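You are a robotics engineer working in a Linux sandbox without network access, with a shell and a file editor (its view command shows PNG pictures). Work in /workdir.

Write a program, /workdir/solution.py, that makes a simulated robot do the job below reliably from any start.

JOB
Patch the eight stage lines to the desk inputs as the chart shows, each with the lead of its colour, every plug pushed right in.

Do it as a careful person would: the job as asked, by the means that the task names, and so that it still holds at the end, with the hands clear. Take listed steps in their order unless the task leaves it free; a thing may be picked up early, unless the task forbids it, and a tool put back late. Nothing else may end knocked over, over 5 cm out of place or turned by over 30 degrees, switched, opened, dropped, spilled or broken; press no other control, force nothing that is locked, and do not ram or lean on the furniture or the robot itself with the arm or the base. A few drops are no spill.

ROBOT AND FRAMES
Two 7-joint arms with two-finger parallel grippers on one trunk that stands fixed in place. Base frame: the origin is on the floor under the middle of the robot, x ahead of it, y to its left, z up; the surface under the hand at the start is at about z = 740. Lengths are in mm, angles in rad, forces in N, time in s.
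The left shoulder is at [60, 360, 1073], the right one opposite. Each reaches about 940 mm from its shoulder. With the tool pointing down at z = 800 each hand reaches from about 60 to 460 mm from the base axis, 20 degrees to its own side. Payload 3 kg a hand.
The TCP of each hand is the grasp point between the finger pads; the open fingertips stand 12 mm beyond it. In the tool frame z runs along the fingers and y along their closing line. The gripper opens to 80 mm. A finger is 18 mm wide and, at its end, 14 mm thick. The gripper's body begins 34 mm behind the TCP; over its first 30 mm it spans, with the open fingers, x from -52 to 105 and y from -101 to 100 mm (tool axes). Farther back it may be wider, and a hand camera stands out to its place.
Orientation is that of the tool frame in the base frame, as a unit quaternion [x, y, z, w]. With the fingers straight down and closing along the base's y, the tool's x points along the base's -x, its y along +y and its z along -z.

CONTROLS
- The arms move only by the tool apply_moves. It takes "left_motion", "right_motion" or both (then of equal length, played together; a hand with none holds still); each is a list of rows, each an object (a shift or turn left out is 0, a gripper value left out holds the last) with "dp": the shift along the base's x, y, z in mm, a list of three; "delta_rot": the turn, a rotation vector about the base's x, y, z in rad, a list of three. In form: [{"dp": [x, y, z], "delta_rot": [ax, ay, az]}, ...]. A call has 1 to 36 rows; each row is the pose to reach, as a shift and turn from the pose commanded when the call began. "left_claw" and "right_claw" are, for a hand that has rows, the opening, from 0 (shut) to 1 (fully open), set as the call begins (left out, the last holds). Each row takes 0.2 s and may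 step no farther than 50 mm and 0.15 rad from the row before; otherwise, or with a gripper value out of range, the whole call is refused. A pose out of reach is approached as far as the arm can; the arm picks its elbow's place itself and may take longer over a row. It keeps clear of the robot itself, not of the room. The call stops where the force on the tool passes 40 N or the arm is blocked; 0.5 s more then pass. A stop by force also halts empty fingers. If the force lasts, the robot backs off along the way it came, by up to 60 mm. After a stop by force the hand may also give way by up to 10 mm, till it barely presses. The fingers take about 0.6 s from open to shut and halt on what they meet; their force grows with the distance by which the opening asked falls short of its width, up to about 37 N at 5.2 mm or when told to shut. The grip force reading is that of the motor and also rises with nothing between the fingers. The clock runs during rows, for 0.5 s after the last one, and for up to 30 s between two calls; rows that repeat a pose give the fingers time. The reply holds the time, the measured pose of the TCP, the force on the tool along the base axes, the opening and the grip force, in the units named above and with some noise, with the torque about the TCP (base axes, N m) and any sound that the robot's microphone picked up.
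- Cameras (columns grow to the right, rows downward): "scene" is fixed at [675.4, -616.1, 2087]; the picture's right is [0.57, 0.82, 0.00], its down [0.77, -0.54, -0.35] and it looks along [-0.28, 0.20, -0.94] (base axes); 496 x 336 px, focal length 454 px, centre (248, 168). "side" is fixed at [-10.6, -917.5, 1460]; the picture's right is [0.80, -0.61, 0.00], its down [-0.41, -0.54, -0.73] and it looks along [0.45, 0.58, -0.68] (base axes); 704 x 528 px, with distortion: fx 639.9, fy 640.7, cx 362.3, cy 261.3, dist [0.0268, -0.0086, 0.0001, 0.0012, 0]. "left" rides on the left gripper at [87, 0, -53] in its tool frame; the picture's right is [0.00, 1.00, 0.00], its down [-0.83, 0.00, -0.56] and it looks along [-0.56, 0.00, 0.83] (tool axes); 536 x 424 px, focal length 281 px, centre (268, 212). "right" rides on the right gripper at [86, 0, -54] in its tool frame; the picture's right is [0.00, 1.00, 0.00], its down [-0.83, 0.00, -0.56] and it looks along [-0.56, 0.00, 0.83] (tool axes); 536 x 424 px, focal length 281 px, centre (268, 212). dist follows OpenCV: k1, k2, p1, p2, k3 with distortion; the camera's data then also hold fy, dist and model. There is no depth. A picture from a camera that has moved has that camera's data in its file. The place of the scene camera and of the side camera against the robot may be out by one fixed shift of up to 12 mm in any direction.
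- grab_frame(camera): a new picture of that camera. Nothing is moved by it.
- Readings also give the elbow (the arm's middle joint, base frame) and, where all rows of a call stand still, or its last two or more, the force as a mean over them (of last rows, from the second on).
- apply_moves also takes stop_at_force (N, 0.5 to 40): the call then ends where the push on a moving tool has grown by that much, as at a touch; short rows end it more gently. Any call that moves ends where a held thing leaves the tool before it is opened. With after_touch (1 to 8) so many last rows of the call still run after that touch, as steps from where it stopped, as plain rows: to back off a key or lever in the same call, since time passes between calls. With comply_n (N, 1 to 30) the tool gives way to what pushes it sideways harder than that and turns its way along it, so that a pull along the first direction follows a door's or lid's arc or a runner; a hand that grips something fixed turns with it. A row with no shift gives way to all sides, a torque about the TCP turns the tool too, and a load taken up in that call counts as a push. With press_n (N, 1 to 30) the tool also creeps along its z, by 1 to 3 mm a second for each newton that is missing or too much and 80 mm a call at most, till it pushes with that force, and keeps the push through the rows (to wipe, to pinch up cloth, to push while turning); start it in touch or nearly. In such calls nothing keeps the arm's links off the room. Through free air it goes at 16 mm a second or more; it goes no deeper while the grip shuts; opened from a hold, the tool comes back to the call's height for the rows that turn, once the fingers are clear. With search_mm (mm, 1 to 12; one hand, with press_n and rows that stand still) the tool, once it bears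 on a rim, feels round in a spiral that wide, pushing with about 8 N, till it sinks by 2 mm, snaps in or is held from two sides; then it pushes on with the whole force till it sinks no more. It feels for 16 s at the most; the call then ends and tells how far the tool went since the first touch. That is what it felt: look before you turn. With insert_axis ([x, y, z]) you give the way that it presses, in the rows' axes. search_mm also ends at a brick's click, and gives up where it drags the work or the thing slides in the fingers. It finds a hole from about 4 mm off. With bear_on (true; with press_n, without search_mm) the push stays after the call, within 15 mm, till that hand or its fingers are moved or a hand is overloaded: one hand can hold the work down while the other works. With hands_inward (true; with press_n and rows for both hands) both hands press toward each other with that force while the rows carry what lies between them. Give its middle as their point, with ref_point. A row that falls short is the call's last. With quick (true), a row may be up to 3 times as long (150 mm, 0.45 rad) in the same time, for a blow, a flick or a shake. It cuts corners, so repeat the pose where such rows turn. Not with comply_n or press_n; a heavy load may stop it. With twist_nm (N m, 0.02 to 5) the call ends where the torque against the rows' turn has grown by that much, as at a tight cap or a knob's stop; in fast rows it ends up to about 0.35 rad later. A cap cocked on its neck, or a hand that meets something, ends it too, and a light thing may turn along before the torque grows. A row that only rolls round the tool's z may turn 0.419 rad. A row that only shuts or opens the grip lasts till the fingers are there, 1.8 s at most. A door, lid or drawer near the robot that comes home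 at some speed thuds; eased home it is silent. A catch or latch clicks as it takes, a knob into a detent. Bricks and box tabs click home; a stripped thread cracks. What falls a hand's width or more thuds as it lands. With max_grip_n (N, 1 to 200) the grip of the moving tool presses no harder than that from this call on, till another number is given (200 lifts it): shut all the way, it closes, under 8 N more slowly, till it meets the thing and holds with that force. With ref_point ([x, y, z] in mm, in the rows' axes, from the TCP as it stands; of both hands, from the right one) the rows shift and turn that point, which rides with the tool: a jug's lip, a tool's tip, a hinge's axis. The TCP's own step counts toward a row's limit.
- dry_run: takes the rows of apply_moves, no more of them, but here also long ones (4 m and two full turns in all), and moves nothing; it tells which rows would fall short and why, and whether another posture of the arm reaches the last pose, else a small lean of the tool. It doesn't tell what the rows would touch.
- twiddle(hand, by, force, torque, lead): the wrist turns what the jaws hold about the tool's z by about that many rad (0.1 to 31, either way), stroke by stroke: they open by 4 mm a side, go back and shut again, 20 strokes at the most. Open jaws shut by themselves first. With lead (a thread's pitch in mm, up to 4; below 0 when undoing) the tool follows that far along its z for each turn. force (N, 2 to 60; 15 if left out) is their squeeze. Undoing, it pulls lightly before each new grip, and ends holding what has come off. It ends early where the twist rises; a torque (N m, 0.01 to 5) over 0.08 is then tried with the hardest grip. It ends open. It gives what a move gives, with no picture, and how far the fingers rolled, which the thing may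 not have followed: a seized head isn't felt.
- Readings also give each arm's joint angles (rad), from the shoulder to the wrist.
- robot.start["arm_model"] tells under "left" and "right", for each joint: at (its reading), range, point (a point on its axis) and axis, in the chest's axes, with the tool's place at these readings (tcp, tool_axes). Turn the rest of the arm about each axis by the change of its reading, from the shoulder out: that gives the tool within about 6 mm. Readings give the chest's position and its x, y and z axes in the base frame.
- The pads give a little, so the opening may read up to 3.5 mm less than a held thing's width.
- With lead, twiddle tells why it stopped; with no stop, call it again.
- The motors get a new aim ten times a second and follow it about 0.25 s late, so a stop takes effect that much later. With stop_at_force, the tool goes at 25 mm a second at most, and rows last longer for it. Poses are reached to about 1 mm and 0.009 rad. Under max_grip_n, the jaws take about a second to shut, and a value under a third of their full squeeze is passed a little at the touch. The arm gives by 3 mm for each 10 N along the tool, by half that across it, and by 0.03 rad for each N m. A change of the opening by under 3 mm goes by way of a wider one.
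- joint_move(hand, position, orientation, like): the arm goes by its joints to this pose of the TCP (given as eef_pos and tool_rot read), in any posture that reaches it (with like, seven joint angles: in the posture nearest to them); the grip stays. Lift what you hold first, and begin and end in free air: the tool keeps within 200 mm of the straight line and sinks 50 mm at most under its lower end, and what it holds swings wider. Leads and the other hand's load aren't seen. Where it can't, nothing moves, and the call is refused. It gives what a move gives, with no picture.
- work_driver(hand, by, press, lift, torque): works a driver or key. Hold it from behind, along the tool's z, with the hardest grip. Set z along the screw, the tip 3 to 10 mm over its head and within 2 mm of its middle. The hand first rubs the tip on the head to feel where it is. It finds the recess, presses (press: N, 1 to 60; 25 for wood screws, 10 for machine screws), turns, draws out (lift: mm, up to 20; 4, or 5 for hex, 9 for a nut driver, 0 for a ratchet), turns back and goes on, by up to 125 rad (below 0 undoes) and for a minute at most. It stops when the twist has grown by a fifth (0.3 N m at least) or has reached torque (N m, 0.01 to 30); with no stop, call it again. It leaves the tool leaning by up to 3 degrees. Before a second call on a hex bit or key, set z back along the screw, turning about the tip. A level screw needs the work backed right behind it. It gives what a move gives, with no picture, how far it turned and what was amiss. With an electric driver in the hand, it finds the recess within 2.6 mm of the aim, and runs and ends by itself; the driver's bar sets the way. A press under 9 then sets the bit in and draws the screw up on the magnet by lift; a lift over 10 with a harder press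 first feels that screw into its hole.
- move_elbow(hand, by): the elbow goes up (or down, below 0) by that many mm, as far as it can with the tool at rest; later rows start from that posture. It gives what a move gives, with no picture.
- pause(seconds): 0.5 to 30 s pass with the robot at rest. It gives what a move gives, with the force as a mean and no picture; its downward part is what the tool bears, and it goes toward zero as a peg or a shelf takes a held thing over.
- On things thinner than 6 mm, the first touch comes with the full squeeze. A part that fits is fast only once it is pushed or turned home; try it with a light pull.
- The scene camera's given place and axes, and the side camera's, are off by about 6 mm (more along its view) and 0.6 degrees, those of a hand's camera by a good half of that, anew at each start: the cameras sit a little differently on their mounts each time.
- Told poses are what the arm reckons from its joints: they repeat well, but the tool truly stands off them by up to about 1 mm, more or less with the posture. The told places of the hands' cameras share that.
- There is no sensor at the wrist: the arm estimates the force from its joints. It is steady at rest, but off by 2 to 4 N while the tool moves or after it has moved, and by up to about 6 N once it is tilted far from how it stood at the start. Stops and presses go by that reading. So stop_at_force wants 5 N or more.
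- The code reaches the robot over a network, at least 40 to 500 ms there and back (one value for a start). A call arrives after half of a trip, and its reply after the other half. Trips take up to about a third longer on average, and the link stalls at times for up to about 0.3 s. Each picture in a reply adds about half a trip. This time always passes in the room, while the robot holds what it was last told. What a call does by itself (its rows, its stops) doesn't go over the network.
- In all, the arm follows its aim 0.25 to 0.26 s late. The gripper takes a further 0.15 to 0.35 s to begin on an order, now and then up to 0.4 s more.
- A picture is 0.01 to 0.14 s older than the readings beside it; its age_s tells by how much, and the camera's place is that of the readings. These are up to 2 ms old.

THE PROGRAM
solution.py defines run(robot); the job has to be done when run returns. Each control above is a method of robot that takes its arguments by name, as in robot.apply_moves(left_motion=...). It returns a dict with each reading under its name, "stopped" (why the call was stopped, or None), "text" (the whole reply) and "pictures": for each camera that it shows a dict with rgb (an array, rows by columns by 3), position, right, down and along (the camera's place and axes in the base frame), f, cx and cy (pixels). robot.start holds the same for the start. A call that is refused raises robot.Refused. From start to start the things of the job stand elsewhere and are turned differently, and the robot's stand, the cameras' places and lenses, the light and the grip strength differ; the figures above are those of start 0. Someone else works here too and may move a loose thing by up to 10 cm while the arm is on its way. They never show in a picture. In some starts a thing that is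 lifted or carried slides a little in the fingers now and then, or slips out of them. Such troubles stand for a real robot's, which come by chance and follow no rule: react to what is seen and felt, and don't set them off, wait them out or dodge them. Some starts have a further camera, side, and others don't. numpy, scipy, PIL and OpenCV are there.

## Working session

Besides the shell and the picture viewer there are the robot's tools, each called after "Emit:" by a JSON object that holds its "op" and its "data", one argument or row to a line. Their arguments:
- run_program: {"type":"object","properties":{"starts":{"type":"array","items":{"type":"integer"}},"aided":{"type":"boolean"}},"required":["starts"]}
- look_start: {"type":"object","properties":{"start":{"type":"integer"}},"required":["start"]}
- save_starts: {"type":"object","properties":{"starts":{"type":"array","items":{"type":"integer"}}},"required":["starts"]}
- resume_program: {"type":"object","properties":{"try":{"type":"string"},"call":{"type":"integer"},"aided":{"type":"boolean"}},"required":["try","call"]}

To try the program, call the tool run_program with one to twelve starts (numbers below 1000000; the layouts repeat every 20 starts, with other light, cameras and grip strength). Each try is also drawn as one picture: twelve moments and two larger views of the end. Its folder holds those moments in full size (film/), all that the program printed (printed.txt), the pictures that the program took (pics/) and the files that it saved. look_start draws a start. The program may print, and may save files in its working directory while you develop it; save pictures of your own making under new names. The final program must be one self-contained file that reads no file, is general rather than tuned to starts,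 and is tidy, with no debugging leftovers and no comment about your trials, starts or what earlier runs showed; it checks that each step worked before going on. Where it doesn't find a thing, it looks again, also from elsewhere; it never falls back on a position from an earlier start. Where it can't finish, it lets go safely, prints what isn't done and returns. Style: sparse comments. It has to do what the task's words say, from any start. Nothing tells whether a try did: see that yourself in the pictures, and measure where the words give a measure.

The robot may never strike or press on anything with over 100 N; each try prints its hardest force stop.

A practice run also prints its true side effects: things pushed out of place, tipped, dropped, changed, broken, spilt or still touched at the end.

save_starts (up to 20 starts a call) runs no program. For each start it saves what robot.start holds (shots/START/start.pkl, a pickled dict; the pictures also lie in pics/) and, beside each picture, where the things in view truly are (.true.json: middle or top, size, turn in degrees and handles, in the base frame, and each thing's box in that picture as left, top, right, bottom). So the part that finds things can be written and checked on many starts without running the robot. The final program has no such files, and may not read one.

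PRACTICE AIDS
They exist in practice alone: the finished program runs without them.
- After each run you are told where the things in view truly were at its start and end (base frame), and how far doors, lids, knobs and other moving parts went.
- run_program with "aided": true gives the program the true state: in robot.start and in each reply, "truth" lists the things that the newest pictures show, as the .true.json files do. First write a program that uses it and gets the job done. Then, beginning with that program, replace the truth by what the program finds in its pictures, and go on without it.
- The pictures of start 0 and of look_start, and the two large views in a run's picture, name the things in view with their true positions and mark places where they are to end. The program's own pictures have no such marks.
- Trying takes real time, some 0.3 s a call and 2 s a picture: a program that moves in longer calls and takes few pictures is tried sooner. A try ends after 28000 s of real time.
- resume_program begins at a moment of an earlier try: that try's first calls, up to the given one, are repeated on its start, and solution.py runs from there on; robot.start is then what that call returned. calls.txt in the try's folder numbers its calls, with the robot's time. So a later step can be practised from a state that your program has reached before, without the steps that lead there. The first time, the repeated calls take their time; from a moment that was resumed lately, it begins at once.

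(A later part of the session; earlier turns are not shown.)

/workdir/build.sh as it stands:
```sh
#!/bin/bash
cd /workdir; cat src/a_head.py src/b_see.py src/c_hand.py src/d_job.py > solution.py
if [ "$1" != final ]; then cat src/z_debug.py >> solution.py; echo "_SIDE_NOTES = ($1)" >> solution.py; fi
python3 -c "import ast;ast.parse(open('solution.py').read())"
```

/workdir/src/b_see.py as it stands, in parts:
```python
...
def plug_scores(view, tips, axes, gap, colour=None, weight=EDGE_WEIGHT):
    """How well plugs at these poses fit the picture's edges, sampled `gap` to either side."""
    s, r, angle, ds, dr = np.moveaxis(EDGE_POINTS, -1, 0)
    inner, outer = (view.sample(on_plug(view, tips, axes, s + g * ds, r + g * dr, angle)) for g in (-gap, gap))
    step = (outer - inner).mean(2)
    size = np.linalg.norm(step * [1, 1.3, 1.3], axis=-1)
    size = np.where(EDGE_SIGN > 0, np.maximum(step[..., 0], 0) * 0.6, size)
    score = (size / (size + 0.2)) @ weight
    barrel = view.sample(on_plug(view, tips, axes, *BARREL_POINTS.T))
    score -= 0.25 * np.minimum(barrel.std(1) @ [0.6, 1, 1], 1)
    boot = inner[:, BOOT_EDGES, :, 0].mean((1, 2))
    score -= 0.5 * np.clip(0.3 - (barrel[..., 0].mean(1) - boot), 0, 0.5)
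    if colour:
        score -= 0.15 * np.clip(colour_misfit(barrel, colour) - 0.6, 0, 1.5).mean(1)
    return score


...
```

```bash
cd /workdir && sed -i 's/boot = inner\[:, BOOT_EDGES, :, 0\].mean((1, 2))/boot = inner[..., 0][:, BOOT_EDGES].mean((1, 2))/' src/b_see.py && cat t3.py lib.py m.py && ./build.sh "'hanging','laid','at wall','pushed'" && time python3 t3.py 2>&1 | tail -60
```

```text
exec(open('lib.py').read())
ims=[]
for st in [0,3,4,13,16,17]:
    d=f'runs/006_start{st}/'
    T=[t for t in json.load(open(f'shots/{st}/pics/000_scene.true.json'))['things'] if 'plug' in t['name']]
    sc,b=find_box(V(d+'s0.pkl'),[500,-280])
    m,b,e=calibrate([V(d+f's{k}.pkl') for k in [0,2,3,4,6]],b)
    ch=read_chart(V(d+'s1.pkl',m)); print(st,ch and ' '.join(c+JACK_NAMES[a]+JACK_NAMES[z] for c,(a,z) in ch.items()))
    for f,sg in(('s5',-1),('s7',1)):
        v=V(d+f+'.pkl',m); t=time.time()
        ps=find_plugs(v,b.world([-20,sg*240,-48]),200,count=16); t=time.time()-t
        im=v.rgb.copy()
        for p in ps: draw(im,v,p,txt=f'{p.score:.2f}')
        ims.append(im)
        print('  ',round(t,2),np.array([p.score for p in ps]))
        er=[min((p.at(36.)-t['centre'] for t in T),key=np.linalg.norm) for p in ps[:8]]
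        er=np.array([e for e in er if np.linalg.norm(e)<15]); print('     err',er.mean(0),er.std(0))
        if st in(0,4):
          for p in sorted(ps[:8],key=lambda p:p.tip[0]):
            c,rel=barrel_colour(v,p); print('        ',c,round(rel,2),np.array([colour_misfit(c,n) for n in PALETTE]))
sheet([ims[i] for i in (0,1,4,5,10,11)],3)
import pickle,time,json,glob,sys
for f in ['a_head','b_see']: exec(open(f'/workdir/src/{f}.py').read())
np.set_printoptions(precision=2,suppress=True,linewidth=170)
def V(f,m=None):
    o=pickle.load(open(f,'rb')); return View(list(o['pictures'].values())[0],m)
def draw(im,v,p,col=(255,0,255),txt=None,k=1):
    pr=np.array([(0,2),(2,3.175),(30,3.175),(30,7),(35,7),(61,7),(64,4.5),(72,3.3)],float)
    s=np.r_[pr[:,0],pr[::-1,0]]; r=np.r_[pr[:,1],-pr[::-1,1]]
    uv=(v.project(on_plug(v,p.tip[None],p.axis[None],s,r,90+0*s)[0])+.5)*k-.5
    cv2.polylines(im,[np.rint(uv*16).astype(np.int32)],True,col,1,cv2.LINE_AA,4)
    if txt: cv2.putText(im,txt,tuple(uv[0].astype(int)+[-14,14]),0,.4,(255,255,0),1)
def sheet(ims,cols,f='/workdir/tmp/o.png'):
    ims=list(ims)
    while len(ims)%cols: ims.append(np.zeros_like(ims[0]))
    cv2.imwrite(f,np.vstack([np.hstack(ims[i:i+cols]) for i in range(0,len(ims),cols)])[:,:,::-1])
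import sys,cv2,numpy as np
# m.py out cols scale files...
out,cols,sc=sys.argv[1],int(sys.argv[2]),float(sys.argv[3])
ims=[]
for f in sys.argv[4:]:
    im=cv2.imread(f); im=cv2.resize(im,(int(536*sc),int(424*sc)),interpolation=cv2.INTER_CUBIC if sc>1 else cv2.INTER_AREA)
    cv2.putText(im,f.split('/')[-1][:-4],(4,16),0,0.5,(0,255,255),1); ims.append(im)
while len(ims)%cols: ims.append(np.zeros_like(ims[0]))
cv2.imwrite(out,np.vstack([np.hstack(ims[i:i+cols]) for i in range(0,len(ims),cols)]))
     err [-0.97 -1.52 -0.74] [0.59 0.51 0.94]
         [4.73 0.9  0.6 ] -0.18 [0.31 1.63 2.84 5.69 6.48 2.97 3.61 3.61]
         [4.67 0.94 0.63] -0.2 [0.27 1.62 2.83 5.73 6.53 2.97 3.77 3.77]
         [ 4.74  0.45 -0.29] -0.01 [3.97 5.83 7.   6.39 3.45 0.51 1.78 1.78]
         [ 4.68  0.47 -0.32] -0.11 [4.   5.87 7.05 6.41 3.42 0.43 1.9  1.9 ]
         [4.97 0.07 0.11] 0.15 [2.33 1.57 2.05 4.12 6.55 4.06 0.44 0.44]
         [4.88 0.07 0.12] 0.11 [2.37 1.56 2.   4.08 6.59 4.1  0.46 0.46]
         [ 4.48 -0.58  0.26] -0.22 [7.63 5.75 4.56 0.45 3.42 6.56 2.11 2.11]
         [ 4.45 -0.61  0.26] -0.29 [7.71 5.83 4.64 0.37 3.37 6.55 2.22 2.22]
   0.3 [0.65 0.65 0.64 0.64 0.63 0.63 0.59 0.59 0.55 0.47 0.44 0.37 0.36]
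     err [ 0.25 -0.91  0.45] [0.57 0.34 0.22]
         [4.97 0.22 1.1 ] 0.07 [2.9  0.98 0.19 3.39 6.85 5.5  3.73 3.73]
         [4.93 0.23 1.16] 0.03 [2.9  1.   0.15 3.37 6.92 5.58 3.96 3.96]
         [5.38 0.06 0.07] 0.52 [2.05 1.74 2.41 4.37 6.26 3.79 0.32 0.32]
         [5.39 0.06 0.08] 0.53 [2.14 1.68 2.3  4.29 6.35 3.88 0.33 0.33]
         [4.75 0.62 1.09] -0.12 [1.77 0.07 1.21 4.39 7.57 4.52 4.18 4.18]
         [4.87 0.57 0.96] -0.03 [1.73 0.14 1.3  4.41 7.38 4.4  3.71 3.71]
         [ 4.8  -0.32 -0.66] -0.11 [ 8.91 10.75  9.88  3.14  0.37  2.75  2.44  2.44]
         [ 4.77 -0.36 -0.68] -0.21 [ 9.05 10.89  9.77  3.04  0.27  2.84  2.57  2.57]
3 redA2 orangeB1 yellowF4 greenC5 blueE7 purpleD3 whiteG8 greyH6
   0.28 [0.63 0.63 0.61 0.59 0.59 0.57 0.54 0.52 0.46 0.44 0.42 0.4  0.39 0.39 0.38 0.36]
     err [-0.11 -0.17 -0.13] [0.69 0.93 0.75]
   0.29 [0.67 0.66 0.65 0.65 0.65 0.64 0.61 0.58 0.53 0.46 0.45 0.39]
     err [-0.4   1.21  1.53] [0.6  0.24 0.19]
4 redA2 orangeB1 yellowF4 greenC5 blueE7 purpleD3 whiteG8 greyH6
   0.29 [0.65 0.63 0.6  0.6  0.59 0.57 0.53 0.5  0.42 0.41 0.39 0.39 0.37 0.36]
     err [ 0.81 -0.41 -0.28] [1.15 0.42 0.59]
         [4.1  0.81 0.53] -0.13 [0.43 1.72 2.93 5.63 6.34 2.95 3.22 3.22]
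         [4.1  0.86 0.57] -0.19 [0.35 1.68 2.89 5.67 6.41 2.96 3.43 3.43]
         [ 4.26  0.33 -0.38] -0.06 [4.91 6.78 7.93 5.8  2.84 0.44 1.67 1.67]
         [ 4.25  0.34 -0.4 ] -0.08 [4.94 6.81 7.97 5.81 2.81 0.38 1.76 1.76]
         [ 4.59 -0.04  0.03] 0.21 [6.77 5.02 3.96 1.83 3.87 6.34 0.18 0.18]
         [ 4.56 -0.04  0.03] 0.13 [6.7  4.95 3.89 1.85 3.91 6.39 0.18 0.18]
         [ 4.19 -0.74  0.18] -0.26 [8.33 6.45 5.23 0.08 2.94 6.31 2.53 2.53]
         [ 4.22 -0.69  0.18] -0.27 [8.26 6.39 5.18 0.14 2.98 6.28 2.36 2.36]
   0.29 [0.68 0.67 0.66 0.66 0.65 0.65 0.6  0.59 0.46 0.45]
     err [-0.25  0.97  1.76] [0.7  0.34 0.46]
         [4.63 0.16 1.15] 0.08 [3.11 1.19 0.06 3.2  6.77 5.74 3.85 3.85]
         [4.58 0.15 1.21] 0.03 [3.14 1.23 0.09 3.15 6.8  5.85 4.06 4.06]
         [ 5.22 -0.03  0.02] 0.57 [6.88 5.13 4.07 1.83 3.81 6.27 0.13 0.13]
         [ 5.14 -0.02  0.04] 0.59 [5.41 3.71 2.74 2.35 4.66 5.98 0.15 0.15]
         [4.57 0.55 1.01] -0.02 [1.85 0.02 1.17 4.31 7.44 4.53 3.83 3.83]
         [4.7  0.53 1.01] -0.03 [1.91 0.04 1.12 4.25 7.4  4.59 3.78 3.78]
         [ 4.59 -0.47 -0.76] -0.16 [ 9.31 10.77  9.62  2.85  0.09  2.97  2.99  2.99]
         [ 4.59 -0.49 -0.79] -0.24 [ 9.32 10.78  9.63  2.84  0.09  2.96  3.1   3.1 ]
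13 redA2 orangeB1 yellowF4 greenC5 blueE7 purpleD3 whiteG8 greyH6
   0.28 [0.66 0.65 0.62 0.62 0.61 0.61 0.58 0.56 0.44 0.41 0.41 0.4  0.4  0.38]
     err [-2.05  1.22  0.4 ] [0.66 0.27 0.57]
   0.27 [0.71 0.71 0.71 0.7  0.67 0.66 0.64 0.63 0.48 0.45 0.41]
     err [-1.64 -0.01  0.32] [0.2  0.16 0.33]
16 redA2 orangeB1 yellowF4 greenC5 blueE7 purpleD3 whiteG8 greyH6
   0.27 [0.64 0.64 0.61 0.61 0.6  0.59 0.58 0.55 0.54 0.42 0.41 0.4  0.4  0.39]
     err [-0.81 -1.52 -0.04] [0.41 0.51 0.54]
   0.28 [0.69 0.68 0.68 0.67 0.67 0.67 0.62 0.61 0.52 0.48 0.38]
     err [ 0.06 -2.24  0.03] [0.65 0.31 0.17]
17 redA2 orangeB1 yellowF4 greenC5 blueE7 purpleD3 whiteG8 greyH6
   0.28 [0.64 0.62 0.59 0.57 0.57 0.56 0.55 0.54 0.42 0.41 0.41 0.4  0.4  0.39 0.38]
     err [ 0.57 -0.83  1.22] [0.62 0.31 0.65]
   0.28 [0.67 0.66 0.65 0.65 0.65 0.65 0.6  0.59 0.49]
     err [-0.07 -1.06  1.74] [0.63 0.44 0.19]
real	0m7.706s
user	0m7.638s
sys	0m0.156s
```

View /workdir/start0/pics/000_side.png

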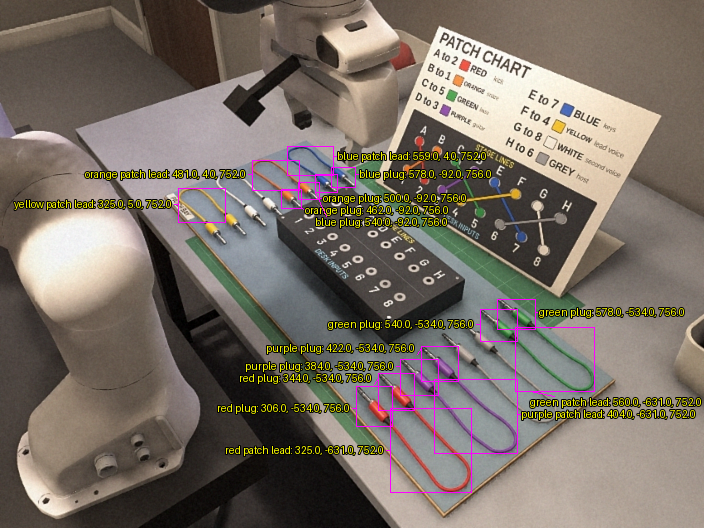

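Emit:
{"op": "run_program", "data": {
  "starts": [0,3,16,13]
}}

```text
start 0: the program ran to its end; ended at 114 s after 55 calls; force stops 0; side effects: none; picture: runs/008_start0/film.png
truly, at the start (base frame, mm): red patch lead middle [325.0, -631.0, 752.0]; red plug middle [306.0, -534.0, 756.0], turned 0.0 degrees; red plug middle [344.0, -534.0, 756.0], turned -180.0 degrees; orange patch lead middle [481.0, 4.0, 752.0]; orange plug middle [462.0, -92.0, 756.0], turned -179.0 degrees; orange plug middle [500.0, -92.0, 756.0], turned -1.0 degrees; green patch lead middle [560.0, -631.0, 752.0]; green plug middle [540.0, -534.0, 756.0], turned -2.0 degrees; green plug middle [578.0, -534.0, 756.0], turned -1.0 degrees; purple patch lead middle [404.0, -631.0, 752.0]; purple plug middle [384.0, -534.0, 756.0], turned -180.0 degrees; purple plug middle [422.0, -534.0, 756.0], turned 0.0 degrees; blue patch lead middle [559.0, 4.0, 752.0]; blue plug middle [540.0, -92.0, 756.0], turned 0.0 degrees; blue plug middle [578.0, -92.0, 756.0], turned -180.0 degrees; yellow patch lead middle [325.0, 5.0, 752.0]
truly, at the end (base frame, mm): red patch lead middle [325.0, -632.0, 752.0]; red plug middle [307.0, -537.0, 756.0], turned -2.0 degrees; red plug middle [344.0, -534.0, 756.0], turned -179.0 degrees; orange patch lead middle [481.0, 4.0, 752.0]; orange plug middle [462.0, -92.0, 756.0], turned 179.0 degrees; orange plug middle [500.0, -92.0, 756.0], turned 2.0 degrees; green patch lead middle [560.0, -631.0, 752.0]; green plug middle [540.0, -534.0, 756.0], turned -5.0 degrees; green plug middle [578.0, -534.0, 756.0], turned -3.0 degrees; purple patch lead middle [404.0, -631.0, 752.0]; purple plug middle [384.0, -534.0, 756.0], turned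 -179.0 degrees; purple plug middle [422.0, -534.0, 756.0], turned -1.0 degrees; blue patch lead middle [559.0, 4.0, 752.0]; blue plug middle [540.0, -92.0, 756.0], turned 1.0 degrees; blue plug middle [578.0, -92.0, 756.0], turned 179.0 degrees; yellow patch lead middle [325.0, 5.0, 752.0]
white False
real 285

start 3: the program ran to its end; ended at 81 s after 43 calls; force stops 1, the hardest at 44 N; side effects: patch purple lead a is still touched; patch white lead a is still touched; picture: runs/008_start3/film.png
truly, at the start (base frame, mm): red patch lead middle [323.0, -488.0, 752.0]; red plug middle [304.0, -391.0, 756.0], turned 0.0 degrees; red plug middle [342.0, -391.0, 756.0], turned -180.0 degrees; orange patch lead middle [478.0, 148.0, 752.0]; orange plug middle [460.0, 51.0, 756.0], turned -179.0 degrees; orange plug middle [498.0, 51.0, 756.0], turned -1.0 degrees; green patch lead middle [557.0, -488.0, 752.0]; green plug middle [538.0, -391.0, 756.0], turned -2.0 degrees; green plug middle [576.0, -391.0, 756.0], turned -1.0 degrees; purple patch lead middle [402.0, -488.0, 752.0]; purple plug middle [382.0, -391.0, 756.0], turned -180.0 degrees; purple plug middle [420.0, -391.0, 756.0], turned 0.0 degrees; blue patch lead middle [557.0, 147.0, 752.0]; blue plug middle [538.0, 51.0, 756.0], turned 0.0 degrees; blue plug middle [576.0, 51.0, 756.0], turned -180.0 degrees; yellow patch lead middle [322.0, 148.0, 752.0]
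truly, at the end (base frame, mm): red patch lead middle [323.0, -488.0, 752.0]; red plug middle [304.0, -391.0, 756.0], turned 0.0 degrees; red plug middle [342.0, -391.0, 756.0], turned -180.0 degrees; orange patch lead middle [478.0, 148.0, 752.0]; orange plug middle [460.0, 51.0, 756.0], turned -180.0 degrees; orange plug middle [498.0, 51.0, 756.0], turned 0.0 degrees; green patch lead middle [557.0, -488.0, 752.0]; green plug middle [538.0, -391.0, 756.0], turned -174.0 degrees; green plug middle [576.0, -391.0, 756.0], turned -6.0 degrees; purple patch lead middle [401.0, -488.0, 755.0]; purple plug middle [378.0, -391.0, 756.0], turned 0.0 degrees; purple plug middle [418.0, -391.0, 756.0], turned 0.0 degrees; blue patch lead middle [557.0, 147.0, 752.0]; blue plug middle [538.0, 51.0, 756.0], turned 0.0 degrees; blue plug middle [576.0, 51.0, 756.0], turned 180.0 degrees; yellow patch lead middle [322.0, 148.0, 752.0]
white False
real 204

start 16: the program ran to its end; ended at 97 s after 46 calls; force stops 0; side effects: patch white lead a is still touched; patch white lead is still touched; picture: runs/008_start16/film.png
truly, at the start (base frame, mm): red patch lead middle [373.0, -685.0, 752.0]; red plug middle [355.0, -588.0, 756.0], turned 0.0 degrees; red plug middle [393.0, -588.0, 756.0], turned -180.0 degrees; orange patch lead middle [530.0, -50.0, 752.0]; orange plug middle [512.0, -146.0, 756.0], turned -179.0 degrees; orange plug middle [550.0, -146.0, 756.0], turned -1.0 degrees; green patch lead middle [608.0, -685.0, 752.0]; green plug middle [589.0, -588.0, 756.0], turned -2.0 degrees; green plug middle [627.0, -588.0, 756.0], turned -1.0 degrees; purple patch lead middle [452.0, -685.0, 752.0]; purple plug middle [433.0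, -588.0, 756.0], turned 180.0 degrees; purple plug middle [471.0, -588.0, 756.0], turned 0.0 degrees; blue patch lead middle [609.0, -50.0, 752.0]; blue plug middle [590.0, -146.0, 756.0], turned 0.0 degrees; blue plug middle [628.0, -146.0, 756.0], turned 180.0 degrees; yellow patch lead middle [374.0, -49.0, 752.0]
truly, at the end (base frame, mm): red patch lead middle [373.0, -685.0, 752.0]; red plug middle [355.0, -588.0, 756.0], turned 0.0 degrees; red plug middle [393.0, -588.0, 756.0], turned 180.0 degrees; orange patch lead middle [530.0, -50.0, 752.0]; orange plug middle [512.0, -146.0, 756.0], turned -179.0 degrees; orange plug middle [550.0, -146.0, 756.0], turned -28.0 degrees; green patch lead middle [608.0, -685.0, 752.0]; green plug middle [589.0, -588.0, 756.0], turned 0.0 degrees; green plug middle [627.0, -588.0, 756.0], turned 0.0 degrees; purple patch lead middle [453.0, -683.0, 753.0]; purple plug middle [432.0, -588.0, 756.0], turned 0.0 degrees; purple plug middle [489.0, -586.0, 756.0], turned 162.0 degrees; blue patch lead middle [609.0, -50.0, 752.0]; blue plug middle [590.0, -146.0, 756.0], turned -1.0 degrees; blue plug middle [628.0, -146.0, 756.0], turned -180.0 degrees; yellow patch lead middle [374.0, -49.0, 752.0]
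white False
real 254

start 13: the program ran to its end; ended at 94 s after 43 calls; force stops 0; side effects: patch white lead a is still touched; patch red lead a is still touched; patch red lead b is still touched; picture: runs/008_start13/film.png
truly, at the start (base frame, mm): red patch lead middle [424.0, -590.0, 752.0]; red plug middle [406.0, -493.0, 756.0], turned 0.0 degrees; red plug middle [444.0, -493.0, 756.0], turned -180.0 degrees; orange patch lead middle [580.0, 46.0, 752.0]; orange plug middle [562.0, -51.0, 756.0], turned -179.0 degrees; orange plug middle [600.0, -51.0, 756.0], turned -1.0 degrees; green patch lead middle [659.0, -590.0, 752.0]; green plug middle [640.0, -493.0, 756.0], turned -2.0 degrees; green plug middle [678.0, -493.0, 756.0], turned -1.0 degrees; purple patch lead middle [503.0, -590.0, 752.0]; purple plug middle [484.0, -493.0, 756.0], turned -180.0 degrees; purple plug middle [522.0, -493.0, 756.0], turned 0.0 degrees; blue patch lead middle [659.0, 45.0, 752.0]; blue plug middle [640.0, -51.0, 756.0], turned 0.0 degrees; blue plug middle [678.0, -51.0, 756.0], turned -180.0 degrees; yellow patch lead middle [424.0, 46.0, 752.0]
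truly, at the end (base frame, mm): red patch lead middle [424.0, -589.0, 756.0]; red plug middle [408.0, -491.0, 756.0], turned -155.0 degrees; red plug middle [439.0, -493.0, 756.0], turned -9.0 degrees; orange patch lead middle [580.0, 46.0, 752.0]; orange plug middle [562.0, -51.0, 756.0], turned 180.0 degrees; orange plug middle [600.0, -51.0, 756.0], turned 0.0 degrees; green patch lead middle [659.0, -590.0, 752.0]; green plug middle [640.0, -493.0, 756.0], turned 0.0 degrees; green plug middle [678.0, -493.0, 756.0], turned 0.0 degrees; purple patch lead middle [503.0, -590.0, 752.0]; purple plug middle [484.0, -493.0, 756.0], turned -4.0 degrees; purple plug middle [522.0, -493.0, 756.0], turned 0.0 degrees; blue patch lead middle [659.0, 45.0, 752.0]; blue plug middle [640.0, -51.0, 756.0], turned 0.0 degrees; blue plug middle [678.0, -51.0, 756.0], turned 180.0 degrees; yellow patch lead middle [424.0, 46.0, 752.0]
white False
real 218
```

```bash
cd /workdir && cut -c1-260 runs/008_start0/log.txt; ls runs/008_start0
```

```text
    #1 apply_moves t=3.7 real=4 rows=0 p=[ 335.4 -404.2 1092.8] F=[-0.7, 1.5, -0.2] w=80.1 q=[-0.1, -0.9, -0.1, 2.8, -0.1, 1.3, -0.1]
    #2 apply_moves t=5.3 real=6 rows=4 p=[ 409.4 -280.2 1100. ] F=[-1.4, -1.0, -1.0] w=80.1 q=[0.1, -0.6, 0.1, 2.6, 0.1, 1.2, 0.2]
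    #4 apply_moves t=7.6 real=11 rows=3 p=[ 459.7 -316.6 1002.4] F=[-1.8, 0.8, -1.7] w=80.1 q=[0.0, -0.5, 0.1, 2.9, 0.0, 0.4, 0.1]
    #6 apply_moves t=9.8 real=15 rows=5 p=[ 480.1 -316.5  907.5] F=[-2.6, 0.5, -0.6] w=80.1 q=[0.0, 0.0, 0.1, 2.5, 0.0, 0.9, 0.1]
    #8 apply_moves t=13.0 real=20 rows=10 p=[ 460.1 -255.6  907.9] F=[-0.9, 1.6, -1.2] w=80.1 q=[0.0, -0.1, 0.2, 2.7, 0.0, 0.6, 1.3]
    #10 apply_moves t=15.6 real=25 rows=7 p=[439.6 -65.7 956.9] F=[-1.1, 0.7, -0.4] w=80.1 q=[0.2, -0.1, 0.4, 2.5, 0.3, 0.6, 2.0]
    #12 apply_moves t=21.7 real=33 rows=24 p=[ 459.8 -226.4  892.7] F=[-0.9, 0.5, -0.8] w=80.1 q=[0.2, -0.0, 0.2, 2.7, 0.0, 0.5, -1.3]
    #14 apply_moves t=23.8 real=37 rows=4 p=[ 459.1 -386.8  892.1] F=[-2.1, -0.1, 0.9] w=80.1 q=[-0.0, -0.1, -0.0, 2.7, -0.0, 0.5, -1.6]
    #16 apply_moves t=26.0 real=40 rows=5 p=[ 438.9 -566.7  957.6] F=[-1.6, -0.2, -0.2] w=80.1 q=[-0.3, -0.2, -0.2, 2.6, -0.3, 0.7, -1.8]
survey 1.0 0.10320027742472102 [ 1.6  0.6 -2.2 -0.   0.  -0. ] [ 461.9 -313.9  797.5] {'red': (0, 9), 'orange': (1, 8), 'yellow': (5, 11), 'green': (2, 12), 'blue': (4, 14), 'purple': (3, 10), 'white': (6, 15), 'grey': (7, 13)} {'red': [(array([-156., -235.,  
    #18 apply_moves t=37.1 real=58 rows=26 p=[-40.1 239.8  39. ] F=[0.2, 1.2, 1.6] w=30.3 q=[-1.4, -0.4, 2.2, 2.5, 0.7, 0.5, 1.8]
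n001_pick [('white', array([-39.8, 234.9, -40.9]), array([ -0., 100.,  -0.]), 0.66)]
grip 0.0 [-39.9 240.9 -36. ] -89.82264417385521 90.21183376077087
    #20 apply_moves t=39.2 real=63 rows=4 p=[-40.  241.2 -36. ] F=[0.6, 0.5, 1.0] w=30.3 q=[-1.6, -0.6, 2.5, 2.4, 1.0, 0.4, 1.5]
    #21 apply_moves t=41.7 real=66 rows=1 p=[-40.  241.  -36.2] F=[-0.2, 0.8, 1.1] w=13.3 q=[-1.6, -0.6, 2.5, 2.4, 1.0, 0.4, 1.5]
    #22 apply_moves t=49.3 real=87 rows=34 p=[-135.8 -269.2  299.6] F=[-0.7, 0.0, -0.2] w=13.3 q=[0.2, -0.9, -0.7, 2.6, -0.6, 1.4, -1.8]
hanging
    #24 apply_moves t=51.9 real=98 rows=7 p=[-135.8  -99.1  109.6] F=[-0.8, 0.6, 1.1] w=13.3 q=[0.5, -0.6, -0.8, 2.9, -0.5, 0.9, -1.4]
laid
    #26 apply_moves t=56.2 real=113 rows=14 p=[-128.5 -119.3   24.4] F=[-1.8, -0.6, 0.2] w=13.3 q=[0.3, 0.2, -0.5, 2.6, -0.0, 1.0, -0.2]
at wall
    #28 apply_moves t=59.2 real=123 rows=9 p=[ -79.8 -119.2   46.3] F=[-2.3, 0.0, -1.1] w=13.3 q=[0.2, -0.1, -0.5, 3.0, -0.2, 0.2, -0.1]
    #29 apply_moves t=63.1 real=136 rows=16 p=[ -13.8 -119.7   90. ] F=[0.0, -0.1, 1.3] w=12.8 q=[0.7, -0.1, -0.9, 2.7, -0.2, 0.5, -1.6]
n005_held [('white', array([ -14. , -118.7,   80.4]), array([  0.,   7., 100.]), np.float64(0.45))] [ 2.6  0.1 59.5] [ -4.1  -0.  -57.1]
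    #31 apply_moves t=65.2 real=145 rows=3 p=[ -28.3 -120.7   65.4] F=[-1.0, 1.5, 0.1] w=12.8 q=[0.8, -0.1, -1.0, 2.8, 0.0, 0.4, -1.8]
n006_over [] [-0.3 -0.   5.9]
    #33 apply_moves t=67.2 real=153 rows=1 p=[ -28.2 -120.2   48.5] F=[1.0, 1.9, 1.1] w=12.8 q=[0.8, 0.0, -1.0, 2.8, 0.3, 0.4, -2.0]
entered 10.994930243380509 [1.0, 1.9, 1.1]
    #34 apply_moves t=69.6 real=161 rows=8 p=[ -27.5 -119.5   28.1] F=[-6.7, 5.3, 23.8] w=12.8 q=[0.8, 0.2, -0.9, 2.7, 0.6, 0.4, -2.2] heard: snap
pushed True [  0.5   1.2 -31.4] [-6.7, 5.3, 23.8]
    #36 apply_moves t=71.6 real=172 rows=4 p=[ -28.7 -121.1   28. ] F=[-0.4, 2.0, 0.1] w=23.8 q=[0.8, 0.2, -0.9, 2.7, 0.6, 0.4, -2.2]
    #37 apply_moves t=73.1 real=176 rows=2 p=[ -28.4 -120.9   98.4] F=[-0.7, 0.0, -1.1] w=23.8 q=[0.7, -0.2, -1.0, 2.8, -0.2, 0.5, -1.6]
    #38 apply_moves t=76.5 real=180 rows=13 p=[ -90.5 -159.1  170.8] F=[0.4, 0.4, 0.7] w=80.1 q=[0.2, -0.3, -0.5, 2.6, -0.2, 1.2, -0.1]
n008_partner [('white', array([-166.5, -207.3,  -26.2]), array([91.,  0., 42.]), 0.68)]
    #40 apply_moves t=83.5 real=190 rows=28 p=[-161.6 -207.6   54.7] F=[0.9, 0.2, 2.3] w=30.3 q=[0.6, -0.9, -1.5, 2.9, -1.1, 1.0, -3.0]
n009_pick [('white', array([-174.9, -209.1,  -40.5]), array([-100.,   -2.,    4.]), 0.47)]
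grip 0.9347094572961296 [-180.9 -209.2  -36. ] 1.15036098890576 87.67398812490174
    #42 apply_moves t=91.6 real=202 rows=24 p=[-181.  -209.   -35.2] F=[-1.7, 0.5, 1.0] w=30.3 q=[-0.4, 0.3, 0.1, 2.9, 1.4, -0.0, -1.8]
    #43 apply_moves t=94.0 real=209 rows=1 p=[-181.3 -209.4  -35.4] F=[-0.9, 0.6, 2.1] w=13.3 q=[-0.4, 0.3, 0.1, 2.9, 1.4, -0.0, -1.8]
    #44 apply_moves t=97.1 real=221 rows=7 p=[-129.1 -119.5   24.8] F=[0.4, 1.5, 1.3] w=13.3 q=[0.4, 0.2, -0.6, 2.6, -0.0, 1.0, -0.2]
at wall
    #46 apply_moves t=100.0 real=233 rows=9 p=[ -79.2 -119.5   46.4] F=[-0.3, 1.1, 0.3] w=13.3 q=[0.3, -0.1, -0.7, 3.0, -0.3, 0.2, -0.1]
    #47 apply_moves t=104.2 real=251 rows=16 p=[ 13.8 -85.8  90.6] F=[0.5, 0.1, -1.4] w=12.6 q=[0.9, -0.1, -1.0, 2.7, -0.1, 0.5, -1.6]
n011_held [('white', array([ 12.4, -84.3,  67.5]), array([ -0., -18.,  98.]), np.float64(0.28))] [-10.5   1.5  72.2] [ 10.4   0.  -56.4]
    #49 apply_moves t=106.0 real=259 rows=3 p=[ 29.3 -82.3  78.9] F=[-0.4, 0.0, -2.2] w=12.6 q=[0.8, 0.1, -0.9, 2.6, -0.3, 0.5, -1.4]
n012_over [] [-0.5 -0.2  6. ]
    #51 apply_moves t=107.9 real=266 rows=1 p=[ 29.2 -82.6  60.8] F=[-0.3, 0.2, 0.3] w=12.6 q=[0.8, 0.1, -0.9, 2.6, -0.2, 0.4, -1.4]
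entered 12.14814417000457 [-0.3, 0.2, 0.3]
    #52 apply_moves t=110.3 real=273 rows=8 p=[ 29.4 -82.9  35.6] F=[-1.0, -0.6, -0.5] w=12.6 q=[0.8, 0.2, -0.8, 2.6, -0.1, 0.4, -1.5]
pushed False [ -0.4  -0.8 -37.3] [-1.0, -0.6, -0.5]
    #54 apply_moves t=112.8 real=282 rows=4 p=[ 29.4 -82.9  35.6] F=[-0.7, -0.8, -0.6] w=23.6 q=[0.8, 0.2, -0.8, 2.6, -0.1, 0.4, -1.5]
    #55 apply_moves t=113.9 real=285 rows=2 p=[ 29.9 -81.9 105.7] F=[-0.3, 0.8, -0.4] w=23.6 q=[0.8, -0.1, -0.9, 2.6, -0.4, 0.6, -1.3]
calls.txt
film
film.png
log.txt
n001_pick.jpg
n001_pick.pkl
n002_side_hanging.jpg
n003_side_laid.jpg
n004_side_at_wall.jpg
n005_held.jpg
n005_held.pkl
n006_over.jpg
n006_over.pkl
n007_side_pushed.jpg
n008_partner.jpg
n008_partner.pkl
n009_pick.jpg
n009_pick.pkl
n010_side_at_wall.jpg
n011_held.jpg
n011_held.pkl
n012_over.jpg
n012_over.pkl
n013_side_pushed.jpg
pics
printed.txt
solution.py
```

View /workdir/runs/008_start0/film.png

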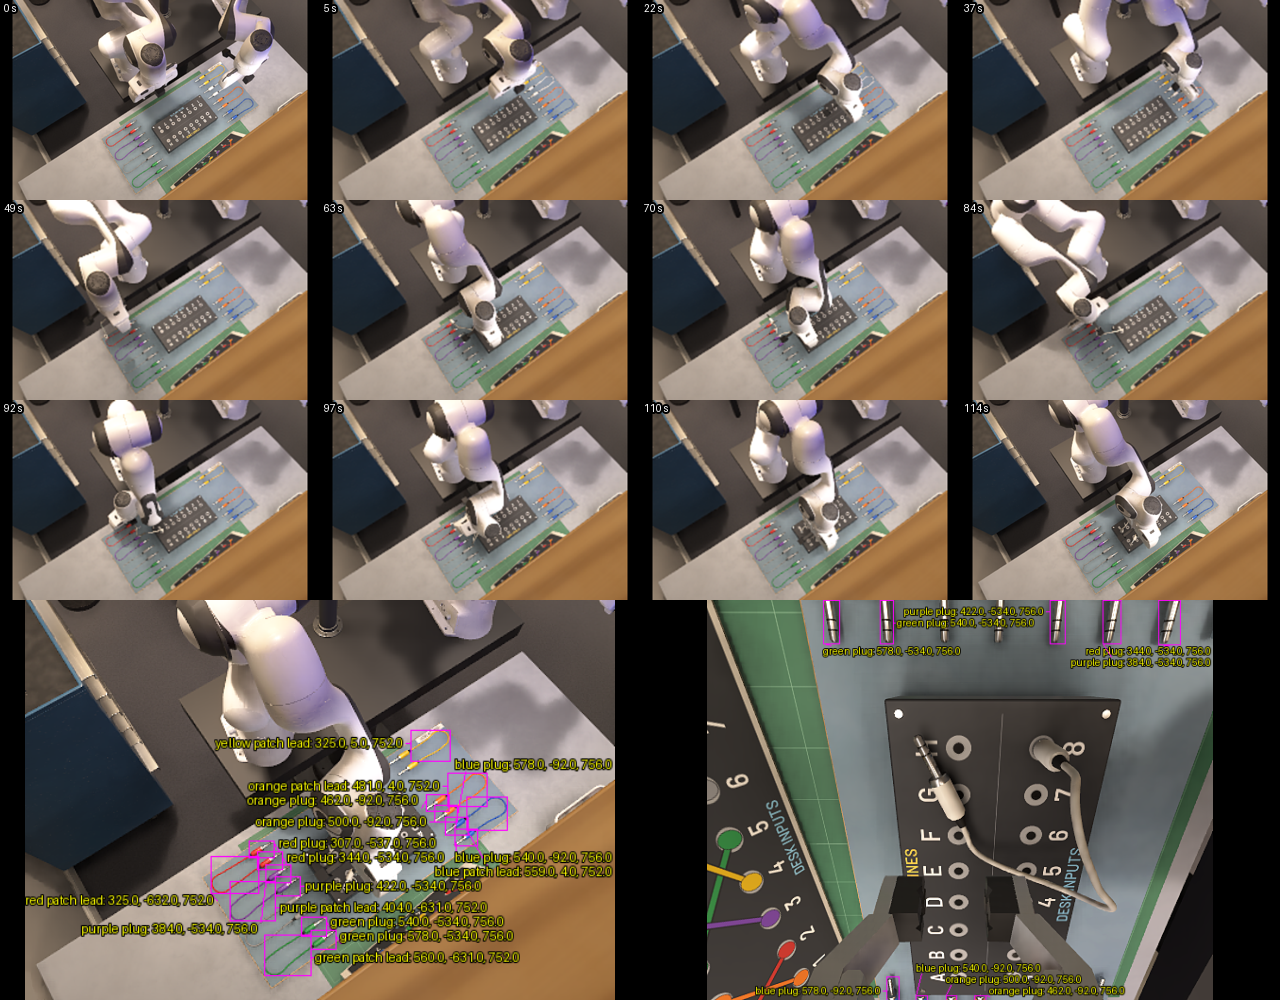

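```bash
cd /workdir && python3 m.py tmp/o.png 3 1 runs/008_start0/n00{2,3,4,5,6,7,8,9}*.jpg runs/008_start0/n011*.jpg
```

```text
(no output)
```

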